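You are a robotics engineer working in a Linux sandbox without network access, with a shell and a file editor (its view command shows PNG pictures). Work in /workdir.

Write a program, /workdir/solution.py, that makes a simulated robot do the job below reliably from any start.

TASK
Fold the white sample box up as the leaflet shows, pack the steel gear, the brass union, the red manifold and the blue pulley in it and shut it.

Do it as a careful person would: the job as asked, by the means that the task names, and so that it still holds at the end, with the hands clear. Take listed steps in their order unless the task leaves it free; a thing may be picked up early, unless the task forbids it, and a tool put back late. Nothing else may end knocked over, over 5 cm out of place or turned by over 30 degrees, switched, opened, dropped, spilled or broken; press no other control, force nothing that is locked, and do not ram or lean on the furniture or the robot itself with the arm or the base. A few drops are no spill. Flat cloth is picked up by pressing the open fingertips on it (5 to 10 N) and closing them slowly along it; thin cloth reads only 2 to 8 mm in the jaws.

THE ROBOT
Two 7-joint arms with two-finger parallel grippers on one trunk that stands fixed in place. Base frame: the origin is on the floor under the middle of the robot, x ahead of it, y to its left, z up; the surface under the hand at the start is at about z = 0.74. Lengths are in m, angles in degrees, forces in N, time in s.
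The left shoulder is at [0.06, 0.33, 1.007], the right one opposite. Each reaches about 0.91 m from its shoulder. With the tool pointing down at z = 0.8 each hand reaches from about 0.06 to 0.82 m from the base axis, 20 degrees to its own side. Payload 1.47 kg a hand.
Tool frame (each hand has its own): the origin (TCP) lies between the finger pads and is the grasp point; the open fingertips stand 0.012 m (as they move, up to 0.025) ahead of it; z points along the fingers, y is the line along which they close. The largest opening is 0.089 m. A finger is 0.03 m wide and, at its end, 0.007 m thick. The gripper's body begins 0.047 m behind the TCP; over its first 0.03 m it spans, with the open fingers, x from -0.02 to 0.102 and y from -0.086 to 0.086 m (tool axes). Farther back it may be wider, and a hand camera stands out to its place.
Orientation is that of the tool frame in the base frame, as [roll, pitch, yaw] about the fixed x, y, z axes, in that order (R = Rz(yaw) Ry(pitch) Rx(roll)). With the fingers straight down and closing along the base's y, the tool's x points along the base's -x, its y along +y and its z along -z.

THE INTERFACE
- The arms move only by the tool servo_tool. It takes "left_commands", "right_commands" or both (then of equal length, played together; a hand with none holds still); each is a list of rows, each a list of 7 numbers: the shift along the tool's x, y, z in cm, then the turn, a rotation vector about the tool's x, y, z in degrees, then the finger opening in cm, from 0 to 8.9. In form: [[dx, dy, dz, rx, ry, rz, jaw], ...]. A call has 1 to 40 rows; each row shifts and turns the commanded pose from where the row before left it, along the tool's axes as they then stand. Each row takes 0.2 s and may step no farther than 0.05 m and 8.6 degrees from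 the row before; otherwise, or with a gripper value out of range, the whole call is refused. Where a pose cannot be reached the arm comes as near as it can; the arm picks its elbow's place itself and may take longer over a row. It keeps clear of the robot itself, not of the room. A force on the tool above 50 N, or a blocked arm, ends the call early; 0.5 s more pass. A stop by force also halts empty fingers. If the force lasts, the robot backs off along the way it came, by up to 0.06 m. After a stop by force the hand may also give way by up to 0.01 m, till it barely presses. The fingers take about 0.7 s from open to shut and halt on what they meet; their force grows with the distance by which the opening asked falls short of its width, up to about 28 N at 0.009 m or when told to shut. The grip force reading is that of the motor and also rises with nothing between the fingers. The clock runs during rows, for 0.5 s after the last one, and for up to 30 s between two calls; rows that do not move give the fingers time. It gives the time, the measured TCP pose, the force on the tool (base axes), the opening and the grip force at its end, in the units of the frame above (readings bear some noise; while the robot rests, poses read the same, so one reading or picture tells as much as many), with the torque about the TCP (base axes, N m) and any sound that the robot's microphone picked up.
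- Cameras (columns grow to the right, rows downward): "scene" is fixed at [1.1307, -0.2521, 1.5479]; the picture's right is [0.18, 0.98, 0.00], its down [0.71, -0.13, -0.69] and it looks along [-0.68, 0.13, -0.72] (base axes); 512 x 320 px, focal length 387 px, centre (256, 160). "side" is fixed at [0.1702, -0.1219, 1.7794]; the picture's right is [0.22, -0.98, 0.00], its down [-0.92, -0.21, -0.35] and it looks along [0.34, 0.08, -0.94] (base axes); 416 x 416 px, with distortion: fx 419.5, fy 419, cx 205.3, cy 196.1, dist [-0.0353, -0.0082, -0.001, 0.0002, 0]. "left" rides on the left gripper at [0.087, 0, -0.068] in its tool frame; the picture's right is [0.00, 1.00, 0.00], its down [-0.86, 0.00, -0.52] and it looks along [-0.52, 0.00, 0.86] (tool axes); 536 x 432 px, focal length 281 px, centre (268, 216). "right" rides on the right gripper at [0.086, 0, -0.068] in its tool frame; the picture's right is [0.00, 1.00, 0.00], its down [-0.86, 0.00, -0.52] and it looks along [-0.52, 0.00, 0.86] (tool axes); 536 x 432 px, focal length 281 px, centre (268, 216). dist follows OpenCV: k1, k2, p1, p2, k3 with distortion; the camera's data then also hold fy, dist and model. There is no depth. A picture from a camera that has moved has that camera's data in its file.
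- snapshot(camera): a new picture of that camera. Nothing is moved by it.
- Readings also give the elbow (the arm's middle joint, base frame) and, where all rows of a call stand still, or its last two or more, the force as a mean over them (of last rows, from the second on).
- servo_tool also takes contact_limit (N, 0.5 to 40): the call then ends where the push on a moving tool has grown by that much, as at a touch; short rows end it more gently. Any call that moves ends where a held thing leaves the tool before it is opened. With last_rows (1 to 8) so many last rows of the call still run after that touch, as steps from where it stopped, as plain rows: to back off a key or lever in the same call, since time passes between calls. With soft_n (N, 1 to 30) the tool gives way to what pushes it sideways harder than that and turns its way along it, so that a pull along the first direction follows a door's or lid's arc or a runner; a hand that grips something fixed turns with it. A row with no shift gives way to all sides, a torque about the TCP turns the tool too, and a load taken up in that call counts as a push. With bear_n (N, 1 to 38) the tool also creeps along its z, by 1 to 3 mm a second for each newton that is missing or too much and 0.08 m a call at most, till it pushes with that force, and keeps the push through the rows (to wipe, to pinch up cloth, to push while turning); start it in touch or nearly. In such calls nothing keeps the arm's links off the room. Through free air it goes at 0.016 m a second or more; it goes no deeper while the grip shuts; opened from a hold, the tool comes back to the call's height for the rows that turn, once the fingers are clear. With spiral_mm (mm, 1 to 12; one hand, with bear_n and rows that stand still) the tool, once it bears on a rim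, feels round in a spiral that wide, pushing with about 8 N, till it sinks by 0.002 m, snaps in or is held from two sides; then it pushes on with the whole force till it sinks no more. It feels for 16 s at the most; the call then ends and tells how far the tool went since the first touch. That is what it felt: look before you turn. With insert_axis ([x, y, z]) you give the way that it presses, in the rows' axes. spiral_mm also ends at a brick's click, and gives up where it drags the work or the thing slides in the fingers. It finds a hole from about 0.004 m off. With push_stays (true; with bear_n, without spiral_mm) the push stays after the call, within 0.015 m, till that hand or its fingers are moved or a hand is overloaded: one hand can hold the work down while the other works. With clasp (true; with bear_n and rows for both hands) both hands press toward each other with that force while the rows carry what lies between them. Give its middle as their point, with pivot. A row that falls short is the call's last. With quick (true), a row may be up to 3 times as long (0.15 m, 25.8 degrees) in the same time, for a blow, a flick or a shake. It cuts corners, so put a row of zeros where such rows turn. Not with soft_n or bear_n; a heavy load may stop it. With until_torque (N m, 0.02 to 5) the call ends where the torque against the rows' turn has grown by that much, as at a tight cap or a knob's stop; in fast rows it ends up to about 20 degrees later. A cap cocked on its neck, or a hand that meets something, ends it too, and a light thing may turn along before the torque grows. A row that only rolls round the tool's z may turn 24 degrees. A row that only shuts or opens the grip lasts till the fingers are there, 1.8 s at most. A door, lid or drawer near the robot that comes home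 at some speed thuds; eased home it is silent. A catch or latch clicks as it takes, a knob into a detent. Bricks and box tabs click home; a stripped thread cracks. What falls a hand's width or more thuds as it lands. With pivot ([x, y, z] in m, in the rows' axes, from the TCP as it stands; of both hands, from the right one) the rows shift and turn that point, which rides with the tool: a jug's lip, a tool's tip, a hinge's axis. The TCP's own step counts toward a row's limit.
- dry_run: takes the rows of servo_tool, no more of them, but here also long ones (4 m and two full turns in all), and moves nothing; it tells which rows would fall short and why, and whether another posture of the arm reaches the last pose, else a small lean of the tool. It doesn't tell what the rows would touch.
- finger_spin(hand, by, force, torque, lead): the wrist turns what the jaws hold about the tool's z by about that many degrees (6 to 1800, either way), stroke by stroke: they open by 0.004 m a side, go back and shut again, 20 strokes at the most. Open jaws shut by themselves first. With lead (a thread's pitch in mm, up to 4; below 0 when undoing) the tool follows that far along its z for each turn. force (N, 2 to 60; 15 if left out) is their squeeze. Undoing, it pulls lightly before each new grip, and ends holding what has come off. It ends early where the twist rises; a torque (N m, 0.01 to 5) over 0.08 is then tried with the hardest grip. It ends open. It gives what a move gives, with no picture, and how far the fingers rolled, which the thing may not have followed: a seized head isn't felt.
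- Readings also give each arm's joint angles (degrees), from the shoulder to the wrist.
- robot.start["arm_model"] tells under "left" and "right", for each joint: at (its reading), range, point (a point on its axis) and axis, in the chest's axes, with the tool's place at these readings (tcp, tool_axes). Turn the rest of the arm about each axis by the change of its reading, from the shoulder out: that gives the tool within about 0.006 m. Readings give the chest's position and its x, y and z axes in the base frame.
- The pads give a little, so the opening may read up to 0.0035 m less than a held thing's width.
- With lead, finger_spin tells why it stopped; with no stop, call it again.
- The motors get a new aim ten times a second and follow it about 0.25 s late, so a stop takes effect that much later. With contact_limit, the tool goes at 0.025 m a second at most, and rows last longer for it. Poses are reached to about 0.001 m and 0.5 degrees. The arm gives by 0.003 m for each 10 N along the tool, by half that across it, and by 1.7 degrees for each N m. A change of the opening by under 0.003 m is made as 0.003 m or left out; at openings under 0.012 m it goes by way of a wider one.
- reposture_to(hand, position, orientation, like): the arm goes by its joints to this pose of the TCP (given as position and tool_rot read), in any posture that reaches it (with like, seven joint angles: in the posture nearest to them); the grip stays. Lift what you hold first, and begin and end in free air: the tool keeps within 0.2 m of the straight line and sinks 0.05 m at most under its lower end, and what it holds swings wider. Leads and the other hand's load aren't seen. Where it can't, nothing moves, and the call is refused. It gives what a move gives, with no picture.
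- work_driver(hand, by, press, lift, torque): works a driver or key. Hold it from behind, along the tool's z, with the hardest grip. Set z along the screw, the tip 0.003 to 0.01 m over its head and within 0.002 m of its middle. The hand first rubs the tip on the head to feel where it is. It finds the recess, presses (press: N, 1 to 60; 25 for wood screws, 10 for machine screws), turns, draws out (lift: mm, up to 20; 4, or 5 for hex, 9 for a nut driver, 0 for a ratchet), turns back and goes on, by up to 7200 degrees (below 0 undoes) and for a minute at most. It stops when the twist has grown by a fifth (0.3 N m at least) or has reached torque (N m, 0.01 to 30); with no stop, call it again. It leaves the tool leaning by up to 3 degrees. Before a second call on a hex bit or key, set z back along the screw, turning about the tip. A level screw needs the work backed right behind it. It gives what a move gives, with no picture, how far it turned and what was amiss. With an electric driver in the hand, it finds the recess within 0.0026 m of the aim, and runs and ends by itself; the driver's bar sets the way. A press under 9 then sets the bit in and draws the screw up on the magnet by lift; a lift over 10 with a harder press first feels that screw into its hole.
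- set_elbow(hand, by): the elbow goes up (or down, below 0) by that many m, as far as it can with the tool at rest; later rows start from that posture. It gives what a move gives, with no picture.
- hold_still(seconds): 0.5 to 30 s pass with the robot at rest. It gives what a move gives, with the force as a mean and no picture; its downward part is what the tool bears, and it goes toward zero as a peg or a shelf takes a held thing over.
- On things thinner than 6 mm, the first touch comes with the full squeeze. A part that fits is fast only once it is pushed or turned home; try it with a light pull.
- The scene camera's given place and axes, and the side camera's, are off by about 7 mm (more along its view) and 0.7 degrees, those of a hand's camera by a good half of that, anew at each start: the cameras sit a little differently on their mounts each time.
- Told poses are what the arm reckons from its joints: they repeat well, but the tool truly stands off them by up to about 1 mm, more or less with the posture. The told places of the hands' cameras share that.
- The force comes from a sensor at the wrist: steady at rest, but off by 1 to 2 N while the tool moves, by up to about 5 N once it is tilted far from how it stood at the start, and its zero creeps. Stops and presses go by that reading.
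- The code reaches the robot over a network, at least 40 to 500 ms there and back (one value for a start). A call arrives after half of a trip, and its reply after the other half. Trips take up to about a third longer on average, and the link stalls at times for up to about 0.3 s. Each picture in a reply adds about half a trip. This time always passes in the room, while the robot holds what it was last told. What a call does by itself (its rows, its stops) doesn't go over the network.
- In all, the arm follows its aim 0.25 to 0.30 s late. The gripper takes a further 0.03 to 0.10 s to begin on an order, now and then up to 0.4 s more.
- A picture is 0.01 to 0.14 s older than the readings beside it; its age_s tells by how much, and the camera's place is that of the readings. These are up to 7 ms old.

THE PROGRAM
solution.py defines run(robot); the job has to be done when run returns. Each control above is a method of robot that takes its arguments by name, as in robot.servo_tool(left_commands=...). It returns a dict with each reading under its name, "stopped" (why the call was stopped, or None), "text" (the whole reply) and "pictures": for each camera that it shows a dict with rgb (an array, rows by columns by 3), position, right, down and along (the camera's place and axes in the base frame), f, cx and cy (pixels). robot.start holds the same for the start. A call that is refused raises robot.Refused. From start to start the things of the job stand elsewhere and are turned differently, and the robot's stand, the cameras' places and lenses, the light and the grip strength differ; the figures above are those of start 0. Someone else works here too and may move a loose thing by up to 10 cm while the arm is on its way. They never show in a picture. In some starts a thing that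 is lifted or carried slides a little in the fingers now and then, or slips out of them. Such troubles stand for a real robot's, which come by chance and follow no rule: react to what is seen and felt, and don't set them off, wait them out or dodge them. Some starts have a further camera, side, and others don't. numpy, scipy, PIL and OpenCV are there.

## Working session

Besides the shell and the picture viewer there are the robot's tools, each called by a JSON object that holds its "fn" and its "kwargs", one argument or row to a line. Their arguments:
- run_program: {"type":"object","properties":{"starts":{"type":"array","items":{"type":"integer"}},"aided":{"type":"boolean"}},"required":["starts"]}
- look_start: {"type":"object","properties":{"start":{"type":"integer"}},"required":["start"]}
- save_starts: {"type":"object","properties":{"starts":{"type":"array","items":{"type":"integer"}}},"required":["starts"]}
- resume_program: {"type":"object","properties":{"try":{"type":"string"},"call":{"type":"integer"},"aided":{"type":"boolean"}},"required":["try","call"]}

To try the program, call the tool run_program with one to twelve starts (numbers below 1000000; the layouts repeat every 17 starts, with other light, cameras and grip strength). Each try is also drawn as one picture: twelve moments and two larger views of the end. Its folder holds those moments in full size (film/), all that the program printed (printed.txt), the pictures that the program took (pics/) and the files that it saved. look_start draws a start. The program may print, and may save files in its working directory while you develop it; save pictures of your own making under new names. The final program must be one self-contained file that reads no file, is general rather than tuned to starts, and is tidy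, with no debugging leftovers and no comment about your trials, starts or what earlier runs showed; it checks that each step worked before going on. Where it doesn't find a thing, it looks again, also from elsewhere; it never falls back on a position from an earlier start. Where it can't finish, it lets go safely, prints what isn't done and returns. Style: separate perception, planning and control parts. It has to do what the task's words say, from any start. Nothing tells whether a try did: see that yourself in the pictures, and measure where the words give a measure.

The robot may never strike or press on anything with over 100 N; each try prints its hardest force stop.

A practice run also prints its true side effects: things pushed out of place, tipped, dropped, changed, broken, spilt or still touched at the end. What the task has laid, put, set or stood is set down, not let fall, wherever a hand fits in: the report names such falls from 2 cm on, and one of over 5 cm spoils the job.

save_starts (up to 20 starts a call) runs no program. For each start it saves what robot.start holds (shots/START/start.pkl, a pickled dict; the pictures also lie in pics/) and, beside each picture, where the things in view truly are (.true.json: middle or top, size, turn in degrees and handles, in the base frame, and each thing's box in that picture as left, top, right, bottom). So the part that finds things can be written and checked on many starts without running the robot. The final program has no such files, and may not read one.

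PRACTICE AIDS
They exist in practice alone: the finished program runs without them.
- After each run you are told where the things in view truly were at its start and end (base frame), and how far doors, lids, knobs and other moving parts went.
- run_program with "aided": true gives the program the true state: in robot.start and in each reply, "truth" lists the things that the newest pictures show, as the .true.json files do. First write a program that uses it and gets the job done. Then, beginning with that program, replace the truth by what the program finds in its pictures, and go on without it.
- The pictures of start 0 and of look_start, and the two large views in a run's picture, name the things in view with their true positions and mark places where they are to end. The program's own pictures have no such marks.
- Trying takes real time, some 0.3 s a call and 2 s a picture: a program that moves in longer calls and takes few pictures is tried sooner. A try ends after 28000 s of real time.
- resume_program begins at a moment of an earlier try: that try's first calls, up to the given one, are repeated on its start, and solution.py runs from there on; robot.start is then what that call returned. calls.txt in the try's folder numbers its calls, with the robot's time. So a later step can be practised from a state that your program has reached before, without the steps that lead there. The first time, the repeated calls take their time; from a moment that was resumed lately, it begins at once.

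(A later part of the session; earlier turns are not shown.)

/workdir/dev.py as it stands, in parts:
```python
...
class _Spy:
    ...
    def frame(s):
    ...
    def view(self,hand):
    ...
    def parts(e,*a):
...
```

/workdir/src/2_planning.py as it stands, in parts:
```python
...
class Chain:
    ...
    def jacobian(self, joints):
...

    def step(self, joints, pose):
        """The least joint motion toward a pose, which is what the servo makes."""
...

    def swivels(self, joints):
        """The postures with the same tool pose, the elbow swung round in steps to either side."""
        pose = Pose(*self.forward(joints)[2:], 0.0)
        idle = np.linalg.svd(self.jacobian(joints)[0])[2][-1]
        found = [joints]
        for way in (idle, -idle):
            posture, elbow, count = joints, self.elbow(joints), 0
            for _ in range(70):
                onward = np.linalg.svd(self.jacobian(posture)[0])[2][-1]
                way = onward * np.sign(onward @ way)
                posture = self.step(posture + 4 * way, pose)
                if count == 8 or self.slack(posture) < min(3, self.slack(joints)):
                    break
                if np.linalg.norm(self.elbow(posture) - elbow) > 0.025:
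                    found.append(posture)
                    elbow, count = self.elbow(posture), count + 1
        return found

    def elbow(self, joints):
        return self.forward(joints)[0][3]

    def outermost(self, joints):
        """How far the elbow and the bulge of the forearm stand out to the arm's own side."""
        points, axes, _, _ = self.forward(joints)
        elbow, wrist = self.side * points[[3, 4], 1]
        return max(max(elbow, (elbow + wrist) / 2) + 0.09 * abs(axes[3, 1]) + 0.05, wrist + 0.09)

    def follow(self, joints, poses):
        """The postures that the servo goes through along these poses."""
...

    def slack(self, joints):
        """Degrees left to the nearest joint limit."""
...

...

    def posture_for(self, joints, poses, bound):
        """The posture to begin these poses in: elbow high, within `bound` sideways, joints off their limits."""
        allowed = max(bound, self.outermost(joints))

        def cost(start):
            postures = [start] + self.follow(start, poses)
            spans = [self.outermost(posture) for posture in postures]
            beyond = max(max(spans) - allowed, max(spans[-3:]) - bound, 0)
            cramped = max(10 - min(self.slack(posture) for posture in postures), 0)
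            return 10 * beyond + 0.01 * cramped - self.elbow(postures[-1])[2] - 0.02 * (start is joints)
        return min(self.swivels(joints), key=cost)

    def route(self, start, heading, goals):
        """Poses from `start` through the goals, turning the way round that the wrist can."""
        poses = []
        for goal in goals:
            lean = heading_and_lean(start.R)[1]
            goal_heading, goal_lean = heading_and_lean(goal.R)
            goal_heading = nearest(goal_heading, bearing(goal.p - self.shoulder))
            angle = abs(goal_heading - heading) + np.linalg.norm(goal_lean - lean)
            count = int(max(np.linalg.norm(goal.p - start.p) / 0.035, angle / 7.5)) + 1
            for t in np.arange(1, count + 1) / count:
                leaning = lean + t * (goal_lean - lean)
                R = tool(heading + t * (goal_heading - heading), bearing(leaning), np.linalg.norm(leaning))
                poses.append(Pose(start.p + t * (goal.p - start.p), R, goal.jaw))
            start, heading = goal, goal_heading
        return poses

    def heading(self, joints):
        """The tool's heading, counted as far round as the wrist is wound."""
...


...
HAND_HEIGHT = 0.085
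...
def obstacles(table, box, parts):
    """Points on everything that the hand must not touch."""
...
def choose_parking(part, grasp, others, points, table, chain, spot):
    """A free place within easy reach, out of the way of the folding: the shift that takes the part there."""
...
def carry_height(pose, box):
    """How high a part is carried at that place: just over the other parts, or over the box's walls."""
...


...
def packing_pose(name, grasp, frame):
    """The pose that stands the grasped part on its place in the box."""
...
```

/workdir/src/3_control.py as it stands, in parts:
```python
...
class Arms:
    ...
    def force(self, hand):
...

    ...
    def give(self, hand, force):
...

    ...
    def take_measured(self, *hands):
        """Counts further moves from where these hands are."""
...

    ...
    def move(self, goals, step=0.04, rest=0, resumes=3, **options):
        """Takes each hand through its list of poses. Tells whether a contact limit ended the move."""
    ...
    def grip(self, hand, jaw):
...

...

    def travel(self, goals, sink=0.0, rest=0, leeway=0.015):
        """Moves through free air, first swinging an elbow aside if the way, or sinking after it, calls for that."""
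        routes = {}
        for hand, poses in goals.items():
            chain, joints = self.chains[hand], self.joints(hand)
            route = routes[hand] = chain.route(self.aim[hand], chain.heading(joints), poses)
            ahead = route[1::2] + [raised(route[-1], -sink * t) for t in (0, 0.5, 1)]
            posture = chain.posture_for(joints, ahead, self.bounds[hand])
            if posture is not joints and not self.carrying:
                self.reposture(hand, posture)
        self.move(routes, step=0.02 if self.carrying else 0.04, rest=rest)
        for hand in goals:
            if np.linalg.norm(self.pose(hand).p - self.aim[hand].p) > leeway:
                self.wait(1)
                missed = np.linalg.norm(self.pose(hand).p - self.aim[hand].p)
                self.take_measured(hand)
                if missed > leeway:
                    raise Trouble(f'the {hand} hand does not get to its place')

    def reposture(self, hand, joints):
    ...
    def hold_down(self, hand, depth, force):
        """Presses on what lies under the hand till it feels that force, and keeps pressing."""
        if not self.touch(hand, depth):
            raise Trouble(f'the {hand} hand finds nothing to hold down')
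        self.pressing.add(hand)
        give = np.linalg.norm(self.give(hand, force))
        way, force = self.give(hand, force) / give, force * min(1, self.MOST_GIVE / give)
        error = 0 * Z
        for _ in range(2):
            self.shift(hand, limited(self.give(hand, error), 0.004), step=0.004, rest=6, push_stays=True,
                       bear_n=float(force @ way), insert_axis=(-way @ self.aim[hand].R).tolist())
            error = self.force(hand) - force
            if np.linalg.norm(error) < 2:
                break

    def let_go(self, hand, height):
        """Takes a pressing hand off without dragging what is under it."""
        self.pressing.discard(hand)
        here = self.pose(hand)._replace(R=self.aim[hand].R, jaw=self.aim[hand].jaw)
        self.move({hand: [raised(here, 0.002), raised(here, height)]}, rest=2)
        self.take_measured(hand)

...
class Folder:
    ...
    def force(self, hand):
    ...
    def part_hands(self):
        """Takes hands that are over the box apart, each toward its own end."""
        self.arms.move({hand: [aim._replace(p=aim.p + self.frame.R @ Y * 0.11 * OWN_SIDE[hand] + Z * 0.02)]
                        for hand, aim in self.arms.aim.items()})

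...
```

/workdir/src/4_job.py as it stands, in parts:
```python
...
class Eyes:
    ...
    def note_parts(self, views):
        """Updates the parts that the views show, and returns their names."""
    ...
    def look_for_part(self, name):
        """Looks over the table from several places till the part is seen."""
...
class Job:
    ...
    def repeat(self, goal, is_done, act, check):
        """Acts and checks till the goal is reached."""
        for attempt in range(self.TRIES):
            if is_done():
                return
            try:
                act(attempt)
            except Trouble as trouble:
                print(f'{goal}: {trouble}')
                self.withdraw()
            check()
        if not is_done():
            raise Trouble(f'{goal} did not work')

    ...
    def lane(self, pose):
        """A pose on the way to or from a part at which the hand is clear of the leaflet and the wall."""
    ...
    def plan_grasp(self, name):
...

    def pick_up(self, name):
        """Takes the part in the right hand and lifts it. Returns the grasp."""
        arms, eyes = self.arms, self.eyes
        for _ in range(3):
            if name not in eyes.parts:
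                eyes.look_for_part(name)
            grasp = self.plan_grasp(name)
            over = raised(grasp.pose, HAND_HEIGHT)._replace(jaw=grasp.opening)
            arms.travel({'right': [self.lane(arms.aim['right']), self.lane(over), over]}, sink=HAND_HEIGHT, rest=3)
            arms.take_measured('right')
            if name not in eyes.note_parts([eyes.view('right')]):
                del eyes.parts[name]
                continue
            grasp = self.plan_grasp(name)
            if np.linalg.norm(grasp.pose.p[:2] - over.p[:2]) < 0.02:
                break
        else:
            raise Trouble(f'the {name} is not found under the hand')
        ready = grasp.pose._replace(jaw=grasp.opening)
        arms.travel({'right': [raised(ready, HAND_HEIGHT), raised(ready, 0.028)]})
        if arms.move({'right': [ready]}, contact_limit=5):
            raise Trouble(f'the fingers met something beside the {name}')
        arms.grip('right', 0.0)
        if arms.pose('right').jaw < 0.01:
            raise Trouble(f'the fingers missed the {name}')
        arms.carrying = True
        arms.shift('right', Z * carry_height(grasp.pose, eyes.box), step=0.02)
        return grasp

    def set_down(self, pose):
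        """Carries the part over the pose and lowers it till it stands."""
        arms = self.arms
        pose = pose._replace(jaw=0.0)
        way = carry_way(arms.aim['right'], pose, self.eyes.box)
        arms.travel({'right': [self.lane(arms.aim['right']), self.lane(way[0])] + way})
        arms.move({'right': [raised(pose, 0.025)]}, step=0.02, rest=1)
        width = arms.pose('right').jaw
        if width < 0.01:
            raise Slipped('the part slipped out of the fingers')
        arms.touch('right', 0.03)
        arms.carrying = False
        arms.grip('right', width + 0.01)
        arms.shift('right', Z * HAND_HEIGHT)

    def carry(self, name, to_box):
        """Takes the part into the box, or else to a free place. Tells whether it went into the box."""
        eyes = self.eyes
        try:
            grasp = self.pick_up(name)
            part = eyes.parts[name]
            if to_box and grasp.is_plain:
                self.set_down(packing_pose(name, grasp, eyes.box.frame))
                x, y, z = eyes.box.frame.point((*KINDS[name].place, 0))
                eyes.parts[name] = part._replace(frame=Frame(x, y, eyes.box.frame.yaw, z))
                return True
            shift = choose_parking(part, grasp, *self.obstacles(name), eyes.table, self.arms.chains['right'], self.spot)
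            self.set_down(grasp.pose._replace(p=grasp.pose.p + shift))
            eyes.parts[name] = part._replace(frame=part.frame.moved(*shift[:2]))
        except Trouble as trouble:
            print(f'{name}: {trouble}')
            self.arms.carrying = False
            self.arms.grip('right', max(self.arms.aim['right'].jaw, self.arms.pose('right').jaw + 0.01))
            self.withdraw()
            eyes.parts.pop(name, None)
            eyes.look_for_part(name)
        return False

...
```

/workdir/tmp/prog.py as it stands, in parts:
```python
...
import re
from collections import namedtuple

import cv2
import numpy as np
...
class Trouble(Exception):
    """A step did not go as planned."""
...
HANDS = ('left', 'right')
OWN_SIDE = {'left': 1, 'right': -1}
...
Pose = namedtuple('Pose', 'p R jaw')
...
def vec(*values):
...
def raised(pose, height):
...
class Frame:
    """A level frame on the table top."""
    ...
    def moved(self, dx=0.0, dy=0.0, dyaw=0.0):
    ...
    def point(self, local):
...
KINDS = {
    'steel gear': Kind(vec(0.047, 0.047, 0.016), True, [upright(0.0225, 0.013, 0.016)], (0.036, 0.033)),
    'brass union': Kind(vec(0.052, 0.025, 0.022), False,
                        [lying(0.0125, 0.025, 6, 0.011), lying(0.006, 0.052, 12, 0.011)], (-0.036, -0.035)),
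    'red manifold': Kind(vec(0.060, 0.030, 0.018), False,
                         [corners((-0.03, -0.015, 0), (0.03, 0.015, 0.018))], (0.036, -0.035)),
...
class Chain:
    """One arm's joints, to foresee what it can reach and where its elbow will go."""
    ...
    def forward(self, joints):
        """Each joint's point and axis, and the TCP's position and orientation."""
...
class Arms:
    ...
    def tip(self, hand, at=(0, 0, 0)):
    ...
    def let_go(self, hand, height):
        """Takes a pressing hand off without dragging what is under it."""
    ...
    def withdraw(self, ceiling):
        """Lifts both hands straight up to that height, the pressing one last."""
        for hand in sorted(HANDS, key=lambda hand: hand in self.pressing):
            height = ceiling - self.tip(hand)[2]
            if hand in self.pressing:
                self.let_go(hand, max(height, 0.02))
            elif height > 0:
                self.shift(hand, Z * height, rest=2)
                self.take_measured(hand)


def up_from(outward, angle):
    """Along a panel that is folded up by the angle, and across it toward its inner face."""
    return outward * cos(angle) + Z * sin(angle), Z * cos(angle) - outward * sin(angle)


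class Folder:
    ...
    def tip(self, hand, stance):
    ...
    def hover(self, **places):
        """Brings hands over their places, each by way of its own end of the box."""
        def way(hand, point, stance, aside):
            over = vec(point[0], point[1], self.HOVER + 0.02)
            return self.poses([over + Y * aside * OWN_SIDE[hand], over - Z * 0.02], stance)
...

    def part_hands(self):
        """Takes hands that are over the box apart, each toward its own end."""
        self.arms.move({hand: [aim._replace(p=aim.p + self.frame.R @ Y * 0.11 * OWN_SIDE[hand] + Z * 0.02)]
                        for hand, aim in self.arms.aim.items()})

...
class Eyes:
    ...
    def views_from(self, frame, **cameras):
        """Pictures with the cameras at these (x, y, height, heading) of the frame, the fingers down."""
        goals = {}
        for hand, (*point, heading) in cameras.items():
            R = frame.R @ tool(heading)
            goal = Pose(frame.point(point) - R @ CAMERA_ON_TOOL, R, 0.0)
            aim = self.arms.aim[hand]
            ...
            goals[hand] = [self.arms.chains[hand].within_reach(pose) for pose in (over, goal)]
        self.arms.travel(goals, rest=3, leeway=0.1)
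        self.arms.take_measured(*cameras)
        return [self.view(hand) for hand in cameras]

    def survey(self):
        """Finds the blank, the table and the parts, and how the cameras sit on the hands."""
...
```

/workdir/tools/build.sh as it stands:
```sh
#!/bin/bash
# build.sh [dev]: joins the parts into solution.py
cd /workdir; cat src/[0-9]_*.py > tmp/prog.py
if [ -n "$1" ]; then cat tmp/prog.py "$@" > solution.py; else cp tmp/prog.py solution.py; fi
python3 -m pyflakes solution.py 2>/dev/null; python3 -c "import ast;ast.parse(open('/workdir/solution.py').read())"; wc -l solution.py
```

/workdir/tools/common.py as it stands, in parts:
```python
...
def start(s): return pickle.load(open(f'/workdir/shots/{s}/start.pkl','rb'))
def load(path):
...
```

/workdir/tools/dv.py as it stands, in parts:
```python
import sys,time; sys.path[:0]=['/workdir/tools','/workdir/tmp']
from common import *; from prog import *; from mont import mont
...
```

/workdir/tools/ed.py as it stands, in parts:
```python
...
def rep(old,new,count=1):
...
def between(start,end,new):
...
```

```bash
cd /workdir && for r in 043_start8 043_start3; do echo == $r; grep -B1 -E '^[0-9]+ [0-9]+ let_go' runs/$r/log.txt | sed -E 's/ [a-zA-Z]+[~=]-?[0-9]+//g' | cut -c1-190 | grep -v '^--'; grep -E 'hold_down<' runs/$r/log.txt | sed -E 's/ [a-zA-Z]+[~=]-?[0-9]+//g' | cut -c1-150; done
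```

```text
== 043_start8
68 153 overfold<crease  |r [71.1 -26.9 105.9] F[-0.3 0.2 0.2] w50 o123 s44 | 424 77 0.0 
69 155 let_go<crease  |l [-30.4 31.0 93.9] F[0.0 -0.1 -0.2] w0 o0 s24 | 423 78 0.0 
98 211 overfold<crease  |r [-75.7 -28.1 106.5] F[0.1 -0.9 0.7] w50 o103 s17 | 426 77 0.0 
99 213 let_go<crease  |l [29.1 31.2 87.0] F[-0.2 0.1 -0.2] w0 o0 s51 | 425 78 0.0 
121 258 sweep_ears<repeat  |r [-60.6 -117.3 95.6] F[0.0 -1.0 0.6] w0 o60 s42 | 427 78 0.0 
122 259 let_go<sweep_ears  |l [-0.0 40.3 100.1] F[0.2 0.0 -0.3] w0 o0 s38 | 426 78 0.0 
144 304 sweep_ears<repeat  |l [-63.0 120.6 96.2] F[0.4 0.5 -0.1] w0 o0 s27 | 428 79 0.0 
145 306 let_go<sweep_ears  |r [-0.7 -41.1 99.1] F[0.2 -1.3 0.8] w0 o98 s53 | 428 79 0.0 
196 395 bear<press_tabs  |r [-3.2 -81.4 46.2] F[-6.2 -2.3 22.0] w0 o78 s58 | 430 77 0.0 
197 396 let_go<press_tabs  |r [-3.0 -81.1 96.2] F[0.1 -0.7 0.4] w0 o72 s60 | 430 77 0.0 
198 398 let_go<lock_front  |l [-0.7 50.2 90.1] F[-0.2 0.4 0.3] w0 o0 s37 | 429 77 0.0 
226 462 overfold<crease  |l [80.7 273.3 95.1] F[-0.1 0.5 0.3] w25 o0 s65 | 432 84 0.0 
227 463 let_go<crease  |r [-29.0 215.0 71.4] F[0.2 -1.1 0.8] w0 o243 s50 | 432 83 0.0 
244 499 withdraw<withdraw  |l [-118.0 243.9 130.2] F[-0.2 0.4 0.2] w50 o0 s12 | 436 90 0.0 
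245 501 let_go<withdraw  |r [32.2 215.4 128.0] F[0.1 -1.3 0.9] w0 o224 s67 | 436 90 0.0 
259 529 withdraw<withdraw  |l [-120.1 242.5 130.2] F[-0.2 0.4 0.3] w50 o0 s13 | 441 97 0.0 
260 531 let_go<withdraw  |r [31.2 215.1 128.1] F[0.2 -0.9 0.7] w0 o220 s63 | 441 97 0.0 
272 554 withdraw<withdraw  |l [-118.5 243.8 130.5] F[-0.3 0.1 0.2] w50 o0 s14 | 446 103 0.0 
273 556 let_go<withdraw  |r [32.9 216.5 128.4] F[0.2 -0.6 0.7] w0 o223 s57 | 446 103 0.0 
286 582 withdraw<withdraw  |l [-123.4 242.8 130.4] F[-0.1 0.3 0.5] w50 o0 s15 | 451 110 -1.0 
287 584 let_go<withdraw  |r [27.8 216.6 128.5] F[0.1 -0.7 0.7] w0 o246 s52 | 451 110 -1.0 
299 608 withdraw<withdraw  |l [-123.1 241.8 129.8] F[-0.3 0.4 0.3] w50 o0 s16 | 456 118 -1.0 
300 610 let_go<withdraw  |r [28.4 217.0 128.9] F[-0.1 -1.0 0.7] w0 o249 s43 | 456 117 -1.0 
49 112 hold_down<hold  |l [-32.2 31.6 8.1] F[-8.4 4.4 32.8] w0 o0 s30 | 424 78 1.0  
50 114 hold_down<hold  |l [-32.1 31.6 8.2] F[-7.9 1.6 33.6] w0 o0 s30 | 424 78 1.0  
51 116 hold_down<hold  |l [-32.0 31.6 8.2] F[-7.4 -0.1 32.3] w0 o0 s30 | 424 78 1.0  
81 172 hold_down<hold  |l [29.7 31.4 7.9] F[-12.4 5.3 34.6] w0 o0 s51 | 425 77 0.0 
82 174 hold_down<hold  |l [29.6 31.4 8.0] F[-3.0 -0.8 34.4] w0 o0 s50 | 425 77 0.0 
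83 176 hold_down<hold  |l [29.7 31.7 8.2] F[3.2 -0.9 34.2] w0 o0 s49 | 425 77 0.0 
110 229 hold_down<hold  |l [-0.6 40.9 8.1] F[-5.6 2.6 15.3] w0 o0 s38 | 426 77 0.0 
111 231 hold_down<hold  |l [-0.5 40.8 8.1] F[-0.2 0.4 13.5] w0 o0 s38 | 426 77 0.0 
133 276 hold_down<hold  |r [-0.2 -41.5 8.3] F[-3.9 -5.1 15.1] w0 o150 s54 | 428 79 0.0 
134 278 hold_down<hold  |r [-0.3 -41.5 8.4] F[-0.8 -1.8 16.8] w0 o149 s54 | 428 79 0.0 
157 326 hold_down<hold  |l [-0.2 51.1 7.8] F[-10.7 4.6 32.9] w0 o0 s38 | 429 78 0.0 
158 329 hold_down<hold  |l [-0.2 51.0 7.8] F[-2.6 4.4 33.1] w0 o0 s37 | 429 78 0.0 
159 331 hold_down<hold  |l [-0.1 51.0 7.7] F[-1.8 5.1 34.7] w0 o0 s37 | 429 78 0.0 
210 425 hold_down<hold  |r [-29.0 215.0 5.3] F[-4.6 -11.0 31.9] w0 o261 s46 | 432 84 0.0 
211 427 hold_down<hold  |r [-28.9 215.0 5.3] F[-3.7 -2.8 32.9] w0 o259 s45 | 432 84 0.0 
212 429 hold_down<hold  |r [-28.9 215.1 5.3] F[-6.2 -2.1 34.1] w0 o258 s45 | 432 84 0.0 
242 495 hold_down<hold  |r [31.1 214.4 4.9] F[-7.6 -10.6 33.0] w0 o241 s56 | 436 90 0.0 
243 498 hold_down<hold  |r [31.1 214.5 6.2] F[-0.3 -1.3 2.8] w0 o238 s58 | 436 90 0.0 STOP stopped in row 9 (right hand): the arm was blocked (hand on
257 524 hold_down<hold  |r [29.9 215.3 4.9] F[-7.1 -10.3 33.2] w0 o233 s53 | 441 96 0.0 
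258 527 hold_down<hold  |r [30.2 215.1 6.1] F[-0.8 -1.6 2.7] w0 o228 s55 | 441 96 0.0 STOP stopped in row 9 (right hand): the arm was blocked (hand on
270 550 hold_down<hold  |r [32.1 215.1 4.7] F[-6.3 -8.6 32.0] w0 o230 s47 | 446 103 0.0 
271 553 hold_down<hold  |r [31.9 215.3 6.3] F[-0.2 -1.1 2.8] w0 o224 s49 | 446 103 0.0 STOP stopped in row 8 (right hand): the arm was blocked (hand o
284 578 hold_down<hold  |r [27.0 216.2 4.8] F[-6.6 -11.0 32.2] w0 o259 s48 | 451 110 -1.0 
285 581 hold_down<hold  |r [27.4 216.6 6.1] F[-0.2 -1.2 2.7] w0 o257 s51 | 451 110 -1.0 STOP stopped in row 9 (right hand): the arm was blocked (hand 
297 604 hold_down<hold  |r [27.8 216.5 5.0] F[-7.5 -9.9 31.6] w0 o257 s40 | 456 117 -1.0 
298 607 hold_down<hold  |r [27.8 216.7 6.1] F[0.3 -1.4 2.7] w0 o251 s47 | 456 117 -1.0 STOP stopped in row 9 (right hand): the arm was blocked (hand o
== 043_start3
138 253 overfold<crease  |r [71.7 -27.6 104.6] F[-0.4 0.4 -1.1] w50 o142 s66 | 514 -1 0.0 
139 255 let_go<crease  |l [-31.0 30.9 88.3] F[0.3 0.0 -0.5] w0 o0 s46 | 513 -1 0.0 
169 312 overfold<crease  |r [-76.5 -29.7 105.8] F[-0.1 0.4 -0.5] w50 o62 s34 | 516 -2 0.0 
170 314 let_go<crease  |l [27.5 29.5 82.7] F[0.3 -0.1 -0.5] w0 o0 s74 | 515 -1 0.0 
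192 360 sweep_ears<repeat  |r [-59.4 -117.6 97.3] F[-0.3 -0.1 -0.5] w0 o41 s51 | 517 -2 0.0 
193 361 let_go<sweep_ears  |l [-2.1 41.4 98.0] F[0.1 -0.1 -0.4] w0 o0 s60 | 517 -2 0.0 
217 408 sweep_ears<repeat  |l [-62.7 118.5 96.8] F[0.1 0.2 -0.3] w0 o0 s51 | 518 -1 0.0 
218 410 let_go<sweep_ears  |r [0.1 -40.9 98.0] F[-0.3 -0.2 -0.6] w0 o56 s61 | 517 -1 0.0 
269 494 bear<press_tabs  |r [-2.9 -84.3 51.3] F[-4.2 -2.4 25.6] w0 o139 s65 | 521 -4 0.0 
270 495 let_go<press_tabs  |r [-2.7 -84.2 101.3] F[-0.4 0.3 -0.4] w0 o116 s67 | 521 -4 0.0 
271 497 let_go<lock_front  |l [-1.6 50.0 84.3] F[0.4 0.2 -0.3] w0 o0 s60 | 520 -3 0.0 
300 562 overfold<crease  |l [76.2 274.4 94.7] F[0.2 0.0 -0.4] w25 o0 s80 | 524 2 0.0 
301 564 let_go<crease  |r [-32.3 212.9 72.7] F[0.3 0.5 -0.5] w0 o202 s25 | 524 1 0.0 
316 596 withdraw<withdraw  |l [-124.0 242.5 129.9] F[0.3 0.3 0.0] w50 o0 s26 | 530 7 0.0 
317 599 let_go<withdraw  |r [26.3 213.6 127.6] F[0.2 0.3 -0.6] w0 o162 s64 | 530 7 0.0 
333 627 withdraw<withdraw  |l [-123.1 242.1 130.4] F[0.3 0.3 -0.1] w50 o0 s28 | 536 13 0.0 
334 629 let_go<withdraw  |r [26.8 214.6 128.3] F[0.3 0.3 -0.5] w0 o179 s58 | 536 13 0.0 
352 668 withdraw<withdraw  |l [-122.3 241.5 129.8] F[0.2 0.3 -0.1] w50 o0 s29 | 542 19 0.0 
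353 670 let_go<withdraw  |r [32.1 214.5 128.2] F[0.4 0.4 -0.6] w0 o176 s53 | 542 19 0.0 
372 709 withdraw<withdraw  |l [-126.6 240.8 130.0] F[0.4 0.3 -0.2] w50 o0 s30 | 550 25 -1.0 
373 711 let_go<withdraw  |r [27.8 215.2 128.1] F[0.3 0.4 -0.4] w0 o193 s42 | 549 25 -1.0 
120 212 hold_down<hold  |l [-30.4 32.0 7.9] F[-10.9 6.4 34.1] w0 o0 s46 | 513 -1 1.0  
121 214 hold_down<hold  |l [-30.4 32.0 8.1] F[-6.9 0.1 34.2] w0 o0 s46 | 513 -1 1.0  
122 216 hold_down<hold  |l [-31.3 32.0 8.1] F[-6.8 0.1 34.1] w0 o0 s46 | 514 -1 1.0  
152 274 hold_down<hold  |l [27.8 29.6 7.8] F[-11.6 6.2 34.3] w0 o0 s74 | 516 -2 0.0 
153 276 hold_down<hold  |l [27.7 29.7 7.9] F[-1.6 -0.6 33.5] w0 o0 s73 | 516 -2 0.0 
154 278 hold_down<hold  |l [27.6 29.5 7.9] F[4.0 -2.0 33.5] w0 o0 s72 | 516 -2 0.0 
181 330 hold_down<hold  |l [-2.3 40.9 7.7] F[-4.8 2.4 15.1] w0 o0 s58 | 517 -2 0.0 
182 332 hold_down<hold  |l [-2.3 40.9 7.8] F[-0.8 0.2 14.5] w0 o0 s58 | 517 -2 0.0 
206 380 hold_down<hold  |r [1.5 -40.5 8.4] F[-4.6 -3.5 14.3] w0 o75 s61 | 517 -1 0.0 
207 382 hold_down<hold  |r [1.4 -40.6 8.4] F[-1.3 0.2 14.9] w0 o75 s60 | 517 -1 0.0 
230 428 hold_down<hold  |l [-1.2 50.5 7.2] F[-10.6 5.6 33.6] w0 o0 s60 | 521 -3 0.0 
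231 430 hold_down<hold  |l [-1.1 50.3 7.3] F[-3.1 3.8 34.4] w0 o0 s59 | 521 -3 0.0 
232 432 hold_down<hold  |l [-1.1 50.3 7.3] F[-0.1 3.5 34.6] w0 o0 s59 | 521 -3 0.0 
284 525 hold_down<hold  |r [-31.4 212.7 5.4] F[-7.5 -10.0 33.2] w0 o219 s18 | 524 2 0.0 
285 527 hold_down<hold  |r [-31.4 212.7 5.4] F[-5.2 -3.6 34.7] w0 o216 s17 | 524 2 0.0 
286 529 hold_down<hold  |r [-31.4 212.6 5.4] F[-5.2 -1.1 34.0] w0 o216 s16 | 524 2 0.0 
314 592 hold_down<hold  |r [26.2 213.0 5.2] F[-9.5 -8.7 32.8] w0 o172 s54 | 529 7 0.0 
315 595 hold_down<hold  |r [26.6 212.9 6.4] F[-0.9 -0.1 2.0] w0 o167 s55 | 529 7 0.0 STOP stopped in row 8 (right hand): the arm was blocked (hand on 
331 623 hold_down<hold  |r [25.6 214.1 5.2] F[-9.1 -8.2 32.7] w0 o190 s53 | 536 13 0.0 
332 626 hold_down<hold  |r [25.9 214.4 6.2] F[-1.0 0.2 1.8] w0 o187 s55 | 537 13 0.0 STOP stopped in row 8 (right hand): the arm was blocked (hand on 
350 664 hold_down<hold  |r [30.9 214.6 5.0] F[-9.4 -9.1 33.4] w0 o183 s46 | 542 18 0.0 
351 667 hold_down<hold  |r [30.9 214.9 6.4] F[-0.3 -0.4 1.7] w0 o175 s49 | 542 18 0.0 STOP stopped in row 8 (right hand): the arm was blocked (hand on
370 705 hold_down<hold  |r [29.9 215.0 5.2] F[-9.7 -8.0 33.4] w0 o196 s43 | 549 24 0.0 
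371 708 hold_down<hold  |r [26.4 214.6 6.4] F[-0.6 -0.1 1.8] w0 o189 s47 | 549 25 -1.0 STOP stopped in row 8 (right hand): the arm was blocked (hand o
```

```bash
cd /workdir && cat > tmp/q2.py <<'EOF'
import pickle,numpy as np,glob
exec(open('/workdir/tmp/prog.py').read())
np.set_printoptions(precision=0,suppress=True,linewidth=200)
for r in sorted(glob.glob('runs/04[234]_start*')):
    d=pickle.load(open(r+'/dev.pkl','rb')); s=r.split('start')[1]
    st=pickle.load(open(f'shots/{s}/start.pkl','rb'))
    C={h:Chain(h,st['arm_model'][h],np.array(st['chest position'])) for h in HANDS}
    prev=None; out=[]
    for n,w,h,k in d['q']:
        if w=='reposture' and prev:
            hand=k['hand']; a,b=np.array(prev[hand][3]),np.array(h[hand][3]); c=C[hand]
            P=np.array([c.forward(a+t*(b-a))[2] for t in np.linspace(0,1,11)]); dv=P-P[0]
            out.append('%d%s:%.0f/%.0f(z%.0f)'%(n,hand[0],1000*np.linalg.norm(dv,axis=1).max(),1000*dv[:,2].min(),1000*(P[0,2]-.74)))
        prev=h
    print(r[5:],*out)
EOF
tools/py tmp/q2.py
```

```text
042_start13 10l:4/-1(z323) 29l:24/0(z262) 49l:24/-1(z133) 80l:77/-0(z132) 96l:22/-1(z143) 303r:2/-2(z140) 308r:11/-1(z242) 451r:6/-6(z242) 496r:28/-25(z117) 508r:34/-30(z115)
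042_start15 12l:40/-0(z322) 14r:11/-11(z322) 29r:52/-1(z241) 125r:4/0(z146) 147r:6/0(z241) 149r:18/0(z146) 194r:5/-0(z243) 196r:8/0(z146)
042_start17 12l:6/-1(z323) 93r:8/-1(z146) 264r:15/-0(z242) 356l:4/-0(z241) 378r:17/-16(z143) 447l:4/-0(z242)
042_start2 10l:5/-0(z321) 109l:20/-18(z141) 189r:25/-25(z242) 211r:2/-1(z242) 213r:3/-1(z145)
042_start8 28l:16/-15(z132) 94r:7/-1(z146) 152r:4/0(z242) 247r:4/-1(z242) 294r:4/-0(z241)
042_start9 17r:8/-1(z133) 98r:2/0(z145) 183r:51/0(z145) 237r:51/-1(z242) 270r:6/-0(z242) 351r:19/-19(z140) 355l:8/-1(z241) 484l:8/-0(z242)
043_start0 13l:72/0(z263) 55l:27/-1(z143) 106l:19/-1(z135) 111r:8/-1(z147) 282r:11/-10(z117) 312r:25/-24(z113) 343r:12/-12(z242)
043_start1 12l:32/0(z322) 233r:6/-5(z111) 264r:12/-12(z242)
043_start10 48l:2/0(z141) 77l:20/-0(z136)
043_start11 12l:8/-0(z321) 18r:6/-6(z132) 156r:14/0(z241) 158r:3/0(z146) 236r:14/-13(z114) 241r:22/0(z242)
043_start15 12l:42/0(z322) 14r:10/-10(z322) 29r:54/-1(z243) 31r:4/0(z132) 43r:8/-8(z90) 94r:13/-1(z147) 124r:5/-0(z242) 168r:3/0(z142) 172r:2/0(z242) 252r:2/-1(z113) 257r:6/-0(z242) 269r:3/-3(z150) 273r:148/0(z241) 301r:39/-36(z142)
043_start2 10l:4/-0(z321) 91l:22/-21(z142) 243r:1/-1(z113) 262r:13/-12(z242) 314r:12/-11(z241)
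043_start3 12l:6/-1(z322) 51l:59/0(z132) 68l:3/-1(z133) 99l:22/-20(z132) 144r:4/0(z240) 146r:2/-0(z146) 198l:13/-0(z242) 200l:35/-31(z144) 223r:7/-7(z242) 276l:15/0(z242) 278l:35/-31(z146) 303r:4/-3(z115) 318r:3/-3(z149) 354r:6/-5(z150) 374r:8/-8(z149)
043_start4 12l:11/-1(z321) 215r:28/-27(z114) 246r:11/-10(z242)
043_start5 79r:1/-0(z146)
043_start6 2r:2/0(z326)
043_start7 12l:32/-1(z322) 264r:27/-25(z115) 291r:5/-5(z241) 330r:15/-15(z242) 352r:44/-11(z151)
043_start8 28l:33/-30(z132) 75r:8/0(z145) 147r:6/-0(z142) 204r:32/-30(z142) 229r:2/-2(z113) 234r:87/0(z242) 236l:10/-0(z146) 249l:27/0(z241) 251l:8/0(z146) 277r:15/-15(z241)
044_start5 25r:25/-25(z241) 27r:1/0(z144) 49r:2/-2(z141)
```

```bash
cd /workdir && cat tools/ed.py && cat > tmp/e1.py <<'EOF'
import sys; sys.path.insert(0,'/workdir/tools')
from ed import *
P,C,J='src/2_planning.py','src/3_control.py','src/4_job.py'
between(P,"    def swivels(self, joints):","    def elbow(self, joints):",'''    def swivels(self, joints):
        """The ways to swing the elbow round with the tool at rest, each a list of postures in small steps."""
        pose = Pose(*self.forward(joints)[2:], 0.0)
        idle = np.linalg.svd(self.jacobian(joints)[0])[2][-1]
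        found = [[joints]]
        for way in (idle, -idle):
            trail, elbow, count = [joints], self.elbow(joints), 0
            for _ in range(70):
                onward = np.linalg.svd(self.jacobian(trail[-1])[0])[2][-1]
                way = onward * np.sign(onward @ way)
                trail = trail + [self.step(trail[-1] + 4 * way, pose)]
                if count == 8 or self.slack(trail[-1]) < min(3, self.slack(joints)):
                    break
                if np.linalg.norm(self.elbow(trail[-1]) - elbow) > 0.025:
                    found.append(trail)
                    elbow, count = self.elbow(trail[-1]), count + 1
        return found

''')
rep(P,"        return max(max(elbow, (elbow + wrist) / 2) + 0.09 * abs(axes[3, 1]) + 0.05, wrist + 0.09)\n",
      "        return max(elbow, (elbow + wrist) / 2) + 0.09 * abs(axes[3, 1]) + 0.05\n")
between(P,"    def posture_for(self, joints, poses, bound):","    def route(self, start, heading, goals):",'''    def swivel_for(self, joints, poses, bound):
        """The postures to go through before these poses, if any.

        They keep the elbow high and well within `bound` sideways, and the joints off their limits.
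        """
        def cost(trail):
            postures = trail[-1:] + self.follow(trail[-1], poses)
            excess = np.maximum([self.outermost(posture) + 0.04 - bound for posture in postures], 0)
            cramped = max(15 - min(self.slack(posture) for posture in postures), 0)
            return (70 * excess.max() ** 2 + 30 * excess[-1] ** 2 + 0.01 * cramped - self.elbow(postures[-1])[2]
                    + 0.02 * (len(trail) > 1))
        return min(self.swivels(joints), key=cost)[:0:-8][::-1]

''')
between(C,"    def travel(self, goals, sink=0.0, rest=0, leeway=0.015):","        self.move(routes, step=0.02 if self.carrying",'''    def travel(self, goals, sink=0.0, onward=(), rest=0, leeway=0.015):
        """Moves through free air, first swinging an elbow aside if the way calls for that.

        The posture also has to suit what follows: the hand sinking by `sink`, then the poses `onward`.
        """
        routes = {}
        for hand, poses in goals.items():
            chain, joints = self.chains[hand], self.joints(hand)
            routes[hand] = chain.route(self.aim[hand], chain.heading(joints), poses)
            if not self.carrying:
                ahead = chain.route(self.aim[hand], chain.heading(joints), [*poses, raised(poses[-1], -sink), *onward])
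                for posture in chain.swivel_for(joints, ahead[::-2][::-1], self.bounds[hand]):
                    self.reposture(hand, posture)
''')
rep(C,'''            if np.linalg.norm(error) < 2:
                break

''','''            if np.linalg.norm(error) < 2:
                break
        self.aim[hand] = self.aim[hand]._replace(p=self.pose(hand).p - self.give(hand, self.force(hand)))

''')
rep(C,'''        self.move({hand: [raised(here, 0.002), raised(here, height)]}, rest=2)''',
      '''        self.move({hand: [here, here, raised(here, height)]}, rest=2)''')
rep(C,'''        self.arms.move({hand: [aim._replace(p=aim.p + self.frame.R @ Y * 0.11 * OWN_SIDE[hand] + Z * 0.02)]
                        for hand, aim in self.arms.aim.items()})''',
'''        self.arms.travel({hand: [aim._replace(p=aim.p + self.frame.R @ Y * 0.11 * OWN_SIDE[hand] + Z * 0.02)]
                          for hand, aim in self.arms.aim.items()}, leeway=0.1)''')
between(J,"    def pick_up(self, name):","    def set_down(self, pose):",'''    def go_over(self, name):
        """Brings the right hand over the part, looking again on arrival. Returns the grasp for it."""
        arms, eyes = self.arms, self.eyes
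        for _ in range(3):
            if name not in eyes.parts:
                eyes.look_for_part(name)
            grasp = self.plan_grasp(name)
            over = raised(grasp.pose, HAND_HEIGHT)._replace(jaw=grasp.opening)
            arms.travel({'right': [self.lane(arms.aim['right']), self.lane(over), over]}, sink=HAND_HEIGHT, rest=3)
            arms.take_measured('right')
            if name not in eyes.note_parts([eyes.view('right')]):
                del eyes.parts[name]
                continue
            grasp = self.plan_grasp(name)
            if np.linalg.norm(grasp.pose.p[:2] - over.p[:2]) < 0.02:
                return grasp
        raise Trouble(f'the {name} is not found under the hand')

    def pick_up(self, name, grasp, goal):
        """Takes the part and lifts it, in a posture from which it can be carried to the goal."""
        arms, ready = self.arms, grasp.pose._replace(jaw=grasp.opening)
        arms.travel({'right': [raised(ready, HAND_HEIGHT), raised(ready, 0.028)]}, sink=0.028,
                    onward=[self.lane(ready), self.lane(goal), goal])
        if arms.move({'right': [ready]}, contact_limit=5):
            raise Trouble(f'the fingers met something beside the {name}')
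        arms.grip('right', 0.0)
        if arms.pose('right').jaw < 0.01:
            raise Trouble(f'the fingers missed the {name}')
        arms.carrying = True
        arms.shift('right', Z * carry_height(grasp.pose, self.eyes.box), step=0.02)

''')
between(J,"            grasp = self.pick_up(name)\n","        except Trouble as trouble:\n            print(f'{name}: {trouble}')",'''            grasp = self.go_over(name)
            part, is_packed = eyes.parts[name], to_box and grasp.is_plain
            if is_packed:
                goal = packing_pose(name, grasp, eyes.box.frame)
                x, y, z = eyes.box.frame.point((*KINDS[name].place, 0))
                landed = Frame(x, y, eyes.box.frame.yaw, z)
            else:
                chain = self.arms.chains['right']
                shift = choose_parking(part, grasp, *self.obstacles(name), eyes.table, chain, self.spot)
                goal, landed = grasp.pose._replace(p=grasp.pose.p + shift), part.frame.moved(*shift[:2])
            self.pick_up(name, grasp, goal)
            self.set_down(goal)
            eyes.parts[name] = part._replace(frame=landed)
            return is_packed
''')
EOF
tools/py tmp/e1.py && tools/build.sh dev.py && sed -n '/def carry/,/def park_left/p' src/4_job.py
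```

```text
import glob
def rep(old,new,count=1):
    hits=[(f,open(f).read()) for f in sorted(glob.glob('/workdir/src/*.py'))]
    hits=[(f,s) for f,s in hits if old in s]
    assert len(hits)==1 and (count==0 or hits[0][1].count(old)==count),(len(hits),[s.count(old) for f,s in hits],old[:80])
    f,s=hits[0]; open(f,'w').write(s.replace(old,new))
def between(start,end,new):
    hits=[(f,open(f).read()) for f in sorted(glob.glob('/workdir/src/*.py'))]
    hits=[(f,s) for f,s in hits if start in s]
    assert len(hits)==1 and hits[0][1].count(start)==1,(len(hits),start)
    f,s=hits[0]; i=s.index(start); j=s.index(end,i+len(start)) if end else len(s); open(f,'w').write(s[:i]+new+s[j:])Traceback (most recent call last):
  File "/workdir/tmp/e1.py", line 4, in <module>
    between(P,"    def swivels(self, joints):","    def elbow(self, joints):",'''    def swivels(self, joints):
    ~~~~~~~^^^^^^^^^^^^^^^^^^^^^^^^^^^^^^^^^^^^^^^^^^^^^^^^^^^^^^^^^^^^^^^^^^^^^^^^^^^^^^^^^^^^^^^^^^^^^^^^^^^^
            """The ways to swing the elbow round with the tool at rest, each a list of postures in small steps."""
            ^^^^^^^^^^^^^^^^^^^^^^^^^^^^^^^^^^^^^^^^^^^^^^^^^^^^^^^^^^^^^^^^^^^^^^^^^^^^^^^^^^^^^^^^^^^^^^^^^^^^^^
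    ...<15 lines>...
    
    
    ''')
    ^^^^
TypeError: between() takes 3 positional arguments but 4 were given
```

```bash
cd /workdir && sed -i -E 's/^(between|rep)\([PCJ],/\1(/; /^P,C,J=/d' tmp/e1.py && tools/py tmp/e1.py && tools/build.sh dev.py && sed -n '/def carry/,/def park_left/p' src/4_job.py
```

```text
1904 solution.py
    def carry(self, name, to_box):
        """Takes the part into the box, or else to a free place. Tells whether it went into the box."""
        eyes = self.eyes
        try:
            grasp = self.go_over(name)
            part, is_packed = eyes.parts[name], to_box and grasp.is_plain
            if is_packed:
                goal = packing_pose(name, grasp, eyes.box.frame)
                x, y, z = eyes.box.frame.point((*KINDS[name].place, 0))
                landed = Frame(x, y, eyes.box.frame.yaw, z)
            else:
                chain = self.arms.chains['right']
                shift = choose_parking(part, grasp, *self.obstacles(name), eyes.table, chain, self.spot)
                goal, landed = grasp.pose._replace(p=grasp.pose.p + shift), part.frame.moved(*shift[:2])
            self.pick_up(name, grasp, goal)
            self.set_down(goal)
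            eyes.parts[name] = part._replace(frame=landed)
            return is_packed
        except Trouble as trouble:
            print(f'{name}: {trouble}')
            self.arms.carrying = False
            self.arms.grip('right', max(self.arms.aim['right'].jaw, self.arms.pose('right').jaw + 0.01))
            self.withdraw()
            eyes.parts.pop(name, None)
            eyes.look_for_part(name)
        return False

    def park_left(self):
```

```bash
cd /workdir && cat > tmp/q3.py <<'EOF'
# replay the logged tool paths through the new posture choice (offline model of the servo)
import pickle,numpy as np,sys,time
exec(open('/workdir/tmp/prog.py').read())
np.set_printoptions(precision=0,suppress=True,linewidth=200)
for r,bound in (('044_start5',.469),('043_start8',.469),('043_start15',.469),('043_start3',.465),('042_start13',.477),('042_start9',.569)):
    d=pickle.load(open(f'runs/{r}/dev.pkl','rb')); s=r.split('start')[1]
    st=pickle.load(open(f'shots/{s}/start.pkl','rb'))
    for hand,b in (('right',bound),('left',0.7)):
        c=Chain(hand,st['arm_model'][hand],np.array(st['chest position']))
        mk=lambda h:Pose(np.array(h[hand][0]),Rotation.from_euler('xyz',h[hand][1],degrees=True).as_matrix(),0)
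        Q=d['q']; q=np.array(Q[0][2][hand][3]); cur=mk(Q[0][2]); worst=[]; nrep=0; t0=time.time()
        for i,(n,w,h,k) in enumerate(Q[1:],1):
            if w=='reposture' or hand+'_commands' not in k: continue
            goal=mk(h); route=c.route(cur,c.heading(q),[goal])
            if w in('travel','part_hands'):
                nxt=[mk(x[2]) for x in Q[i+1:i+3] if x[1] not in('travel','reposture')][:1]
                ahead=c.route(cur,c.heading(q),[goal]+nxt)
                via=c.swivel_for(q,ahead[::-2][::-1],b)
                if via: q=via[-1]; nrep+=1
            P=c.follow(q,route+route[-1:]); q=P[-1]; cur=goal
            worst.append((n,w,1000*(b-max(c.outermost(p) for p in P)),min(c.slack(p) for p in P)))
        print(r,hand,'rep',nrep,'t%.0f'%(time.time()-t0),'o:',['%d%s %.0f'%(x[0],x[1][:6],x[2]) for x in sorted(worst,key=lambda x:x[2])[:4]],'s:',['%d%s %.0f'%(x[0],x[1][:6],x[3]) for x in sorted(worst,key=lambda x:x[3])[:4]])
EOF
tools/py tmp/q3.py
```

```text
044_start5 right rep 4 t1 o: ['50travel -9', '69let_go 4', '70let_go 5', '53hold 8'] s: ['56hold_d 5', '54touch 5', '55hold_d 6', '53hold 6']
044_start5 left rep 2 t1 o: ['63travel 131', '64sweep_ 148', '48travel 152', '59sweep_ 164'] s: ['50travel 13', '58sweep_ 16', '57travel 18', '66sweep_ 18']
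043_start8 right rep 15 t5 o: ['170lift_f -13', '3travel 7', '161touch 11', '160pry 11'] s: ['94overfo 8', '212hold_d 9', '211hold_d 10', '210hold_d 11']
043_start8 left rep 3 t5 o: ['27travel 141', '291travel 165', '278travel 168', '228part_h 170'] s: ['237travel 7', '252travel 8', '265travel 9', '279travel 10']
043_start15 right rep 20 t6 o: ['2travel 18', '270travel 27', '89part_h 28', '183touch 28'] s: ['139sweep_ 11', '140sweep_ 12', '234hold_d 13', '233hold_d 13']
043_start15 left rep 5 t5 o: ['30travel 178', '36touch 182', '38bear 182', '39bear 183'] s: ['162sweep_ 13', '259travel 16', '275travel 17', '288travel 18']
043_start3 right rep 15 t7 o: ['304travel -31', '2travel -24', '305travel -7', '308travel -2'] s: ['302part_h 5', '286hold_d 5', '285hold_d 5', '284hold_d 6']
043_start3 left rep 8 t6 o: ['171part_h 140', '172travel 142', '147travel 152', '92drag 156'] s: ['181hold_d 16', '182hold_d 16', '180touch 17', '152hold_d 17']
042_start13 right rep 14 t12 o: ['497travel 21', '3travel 26', '2travel 26', '224travel 27'] s: ['154overfo 16', '2travel 17', '155overfo 22', '143touch 23']
042_start13 left rep 8 t9 o: ['516part_h 56', '512travel 57', '376part_h 60', '372travel 60'] s: ['333overfo 7', '320pry 10', '321touch 10', '334overfo 12']
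042_start9 right rep 6 t10 o: ['457travel 11', '465pick_u 61', '466grip 61', '182travel 65'] s: ['23touch 17', '21drag 17', '25bear 17', '24bear 17']
042_start9 left rep 2 t9 o: ['480part_h 28', '476travel 28', '485travel 30', '477travel 46'] s: ['295overfo 14', '315overfo 14', '282pry 15', '283touch 16']
```

```bash
cd /workdir && cat > tmp/e2.py <<'EOF'
import sys; sys.path.insert(0,'/workdir/tools')
from ed import *
between("    def travel(self, goals, sink=0.0, onward=(), rest=0, leeway=0.015):","        self.move(routes, step=0.02 if self.carrying",'''    def travel(self, goals, onward=None, sink=0.0, rest=0, leeway=0.015):
        """Moves through free air, first swinging an elbow aside if the way calls for that.

        The posture also has to suit what follows: each hand's poses `onward`, and then its sinking by `sink`.
        """
        routes = {}
        for hand, poses in goals.items():
            chain, joints = self.chains[hand], self.joints(hand)
            routes[hand] = chain.route(self.aim[hand], chain.heading(joints), poses)
            if not self.carrying:
                poses = poses + (onward[hand] if onward else [])
                ahead = chain.route(self.aim[hand], chain.heading(joints), poses + [raised(poses[-1], -sink)])
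                for posture in chain.swivel_for(joints, ahead[::-2][::-1], self.bounds[hand]):
                    self.reposture(hand, posture)
''')
between("        def way(hand, point, stance, aside):","    def part_hands(self):",'''        def over(aside, height):
            return {hand: self.poses([vec(x, y + aside * OWN_SIDE[hand], height)], stance)
                    for hand, ((x, y, _), stance) in places.items()}
        self.arms.travel(over(0.11, self.HOVER + 0.02), over(0, self.HOVER), sink=self.HOVER)
        self.arms.travel(over(0, self.HOVER), sink=self.HOVER, rest=1)

''')
rep('''        arms.travel({'right': [raised(ready, HAND_HEIGHT), raised(ready, 0.028)]}, sink=0.028,
                    onward=[self.lane(ready), self.lane(goal), goal])''','''        arms.travel({'right': [raised(ready, HAND_HEIGHT), raised(ready, 0.028)]},
                    {'right': [ready, self.lane(ready), self.lane(goal), goal]})''')
rep('''        self.arms.travel(goals, rest=3, leeway=0.1)
''','''        try:
            self.arms.travel(goals, rest=3, leeway=0.1)
        except Trouble as trouble:
            print(f'on the way to look: {trouble}')
''')
between("        for hand in sorted(HANDS, key=lambda hand: hand in self.pressing):","def up_from(outward, angle):",'''        for hand in sorted(HANDS, key=lambda hand: hand in self.pressing):
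            height = ceiling - self.tip(hand)[2]
            with suppress(Trouble):
                if hand in self.pressing:
                    self.let_go(hand, max(height, 0.02))
                elif height > 0:
                    self.shift(hand, Z * height, rest=2)
                    self.take_measured(hand)


''')
rep("from collections import namedtuple\n","from collections import namedtuple\nfrom contextlib import suppress\n")
EOF
tools/py tmp/e2.py && tools/build.sh dev.py && python3 - <<'EOF'
s=open('/workdir/tmp/q3.py').read()
s=s.replace("nxt=[mk(x[2]) for x in Q[i+1:i+3] if x[1] not in('travel','reposture')][:1]","""F=[x for x in Q[i+1:i+8] if x[1]!='reposture']; nxt=[]
                if F and F[0][1]!='travel': nxt=[mk(F[0][2])]
                elif len(F)>1 and F[1][1] not in ('travel',): nxt=[mk(F[0][2]),raised(mk(F[0][2]),-0.1)]""")
open('/workdir/tmp/q3.py','w').write(s)
EOF
tools/py tmp/q3.py
```

```text
1909 solution.py
044_start5 right rep 4 t1 o: ['72travel -40', '19withdr 16', '22travel 18', '71part_h 23'] s: ['26travel 19', '28travel 20', '36travel 22', '37sweep_ 28']
044_start5 left rep 0 t1 o: ['48travel 196', '50travel 205', '59sweep_ 215', '61sweep_ 220'] s: ['64sweep_ 23', '65sweep_ 25', '63travel 27', '66sweep_ 35']
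043_start8 right rep 16 t6 o: ['3travel 7', '200travel 9', '199part_h 16', '203travel 21'] s: ['94overfo 8', '95overfo 14', '84pry 15', '85touch 15']
043_start8 left rep 6 t5 o: ['104travel 121', '230travel 123', '228part_h 130', '105travel 132'] s: ['237travel 7', '252travel 8', '265travel 9', '244withdr 10']
043_start15 right rep 16 t6 o: ['197roll_f -13', '213tuck_f 8', '183touch 10', '184pry 12'] s: ['139sweep_ 11', '140sweep_ 12', '2travel 14', '138travel 17']
043_start15 left rep 3 t6 o: ['62travel 95', '63travel 104', '59travel 155', '66hold 164'] s: ['162sweep_ 14', '259travel 17', '275travel 18', '161travel 18']
043_start3 right rep 14 t7 o: ['304travel -31', '2travel -24', '305travel -7', '308travel -2'] s: ['286hold_d 5', '302part_h 5', '285hold_d 5', '284hold_d 6']
043_start3 left rep 1 t7 o: ['302part_h 190', '304travel 198', '13travel 202', '50travel 203'] s: ['309travel 23', '308travel 24', '326travel 24', '342part_h 25']
042_start13 right rep 17 t12 o: ['497travel 24', '131travel 25', '3travel 26', '2travel 26'] s: ['154overfo 10', '155overfo 16', '143touch 16', '142pry 17']
042_start13 left rep 8 t7 o: ['372travel -18', '516part_h 36', '512travel 36', '520travel 38'] s: ['333overfo 9', '320pry 11', '321touch 11', '334overfo 13']
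042_start9 right rep 13 t10 o: ['465pick_u 65', '466grip 66', '464travel 79', '467pick_u 82'] s: ['464travel 18', '18travel 19', '21drag 19', '23touch 20']
042_start9 left rep 2 t8 o: ['480part_h 27', '476travel 27', '485travel 29', '477travel 45'] s: ['295overfo 13', '315overfo 14', '282pry 15', '283touch 16']
```

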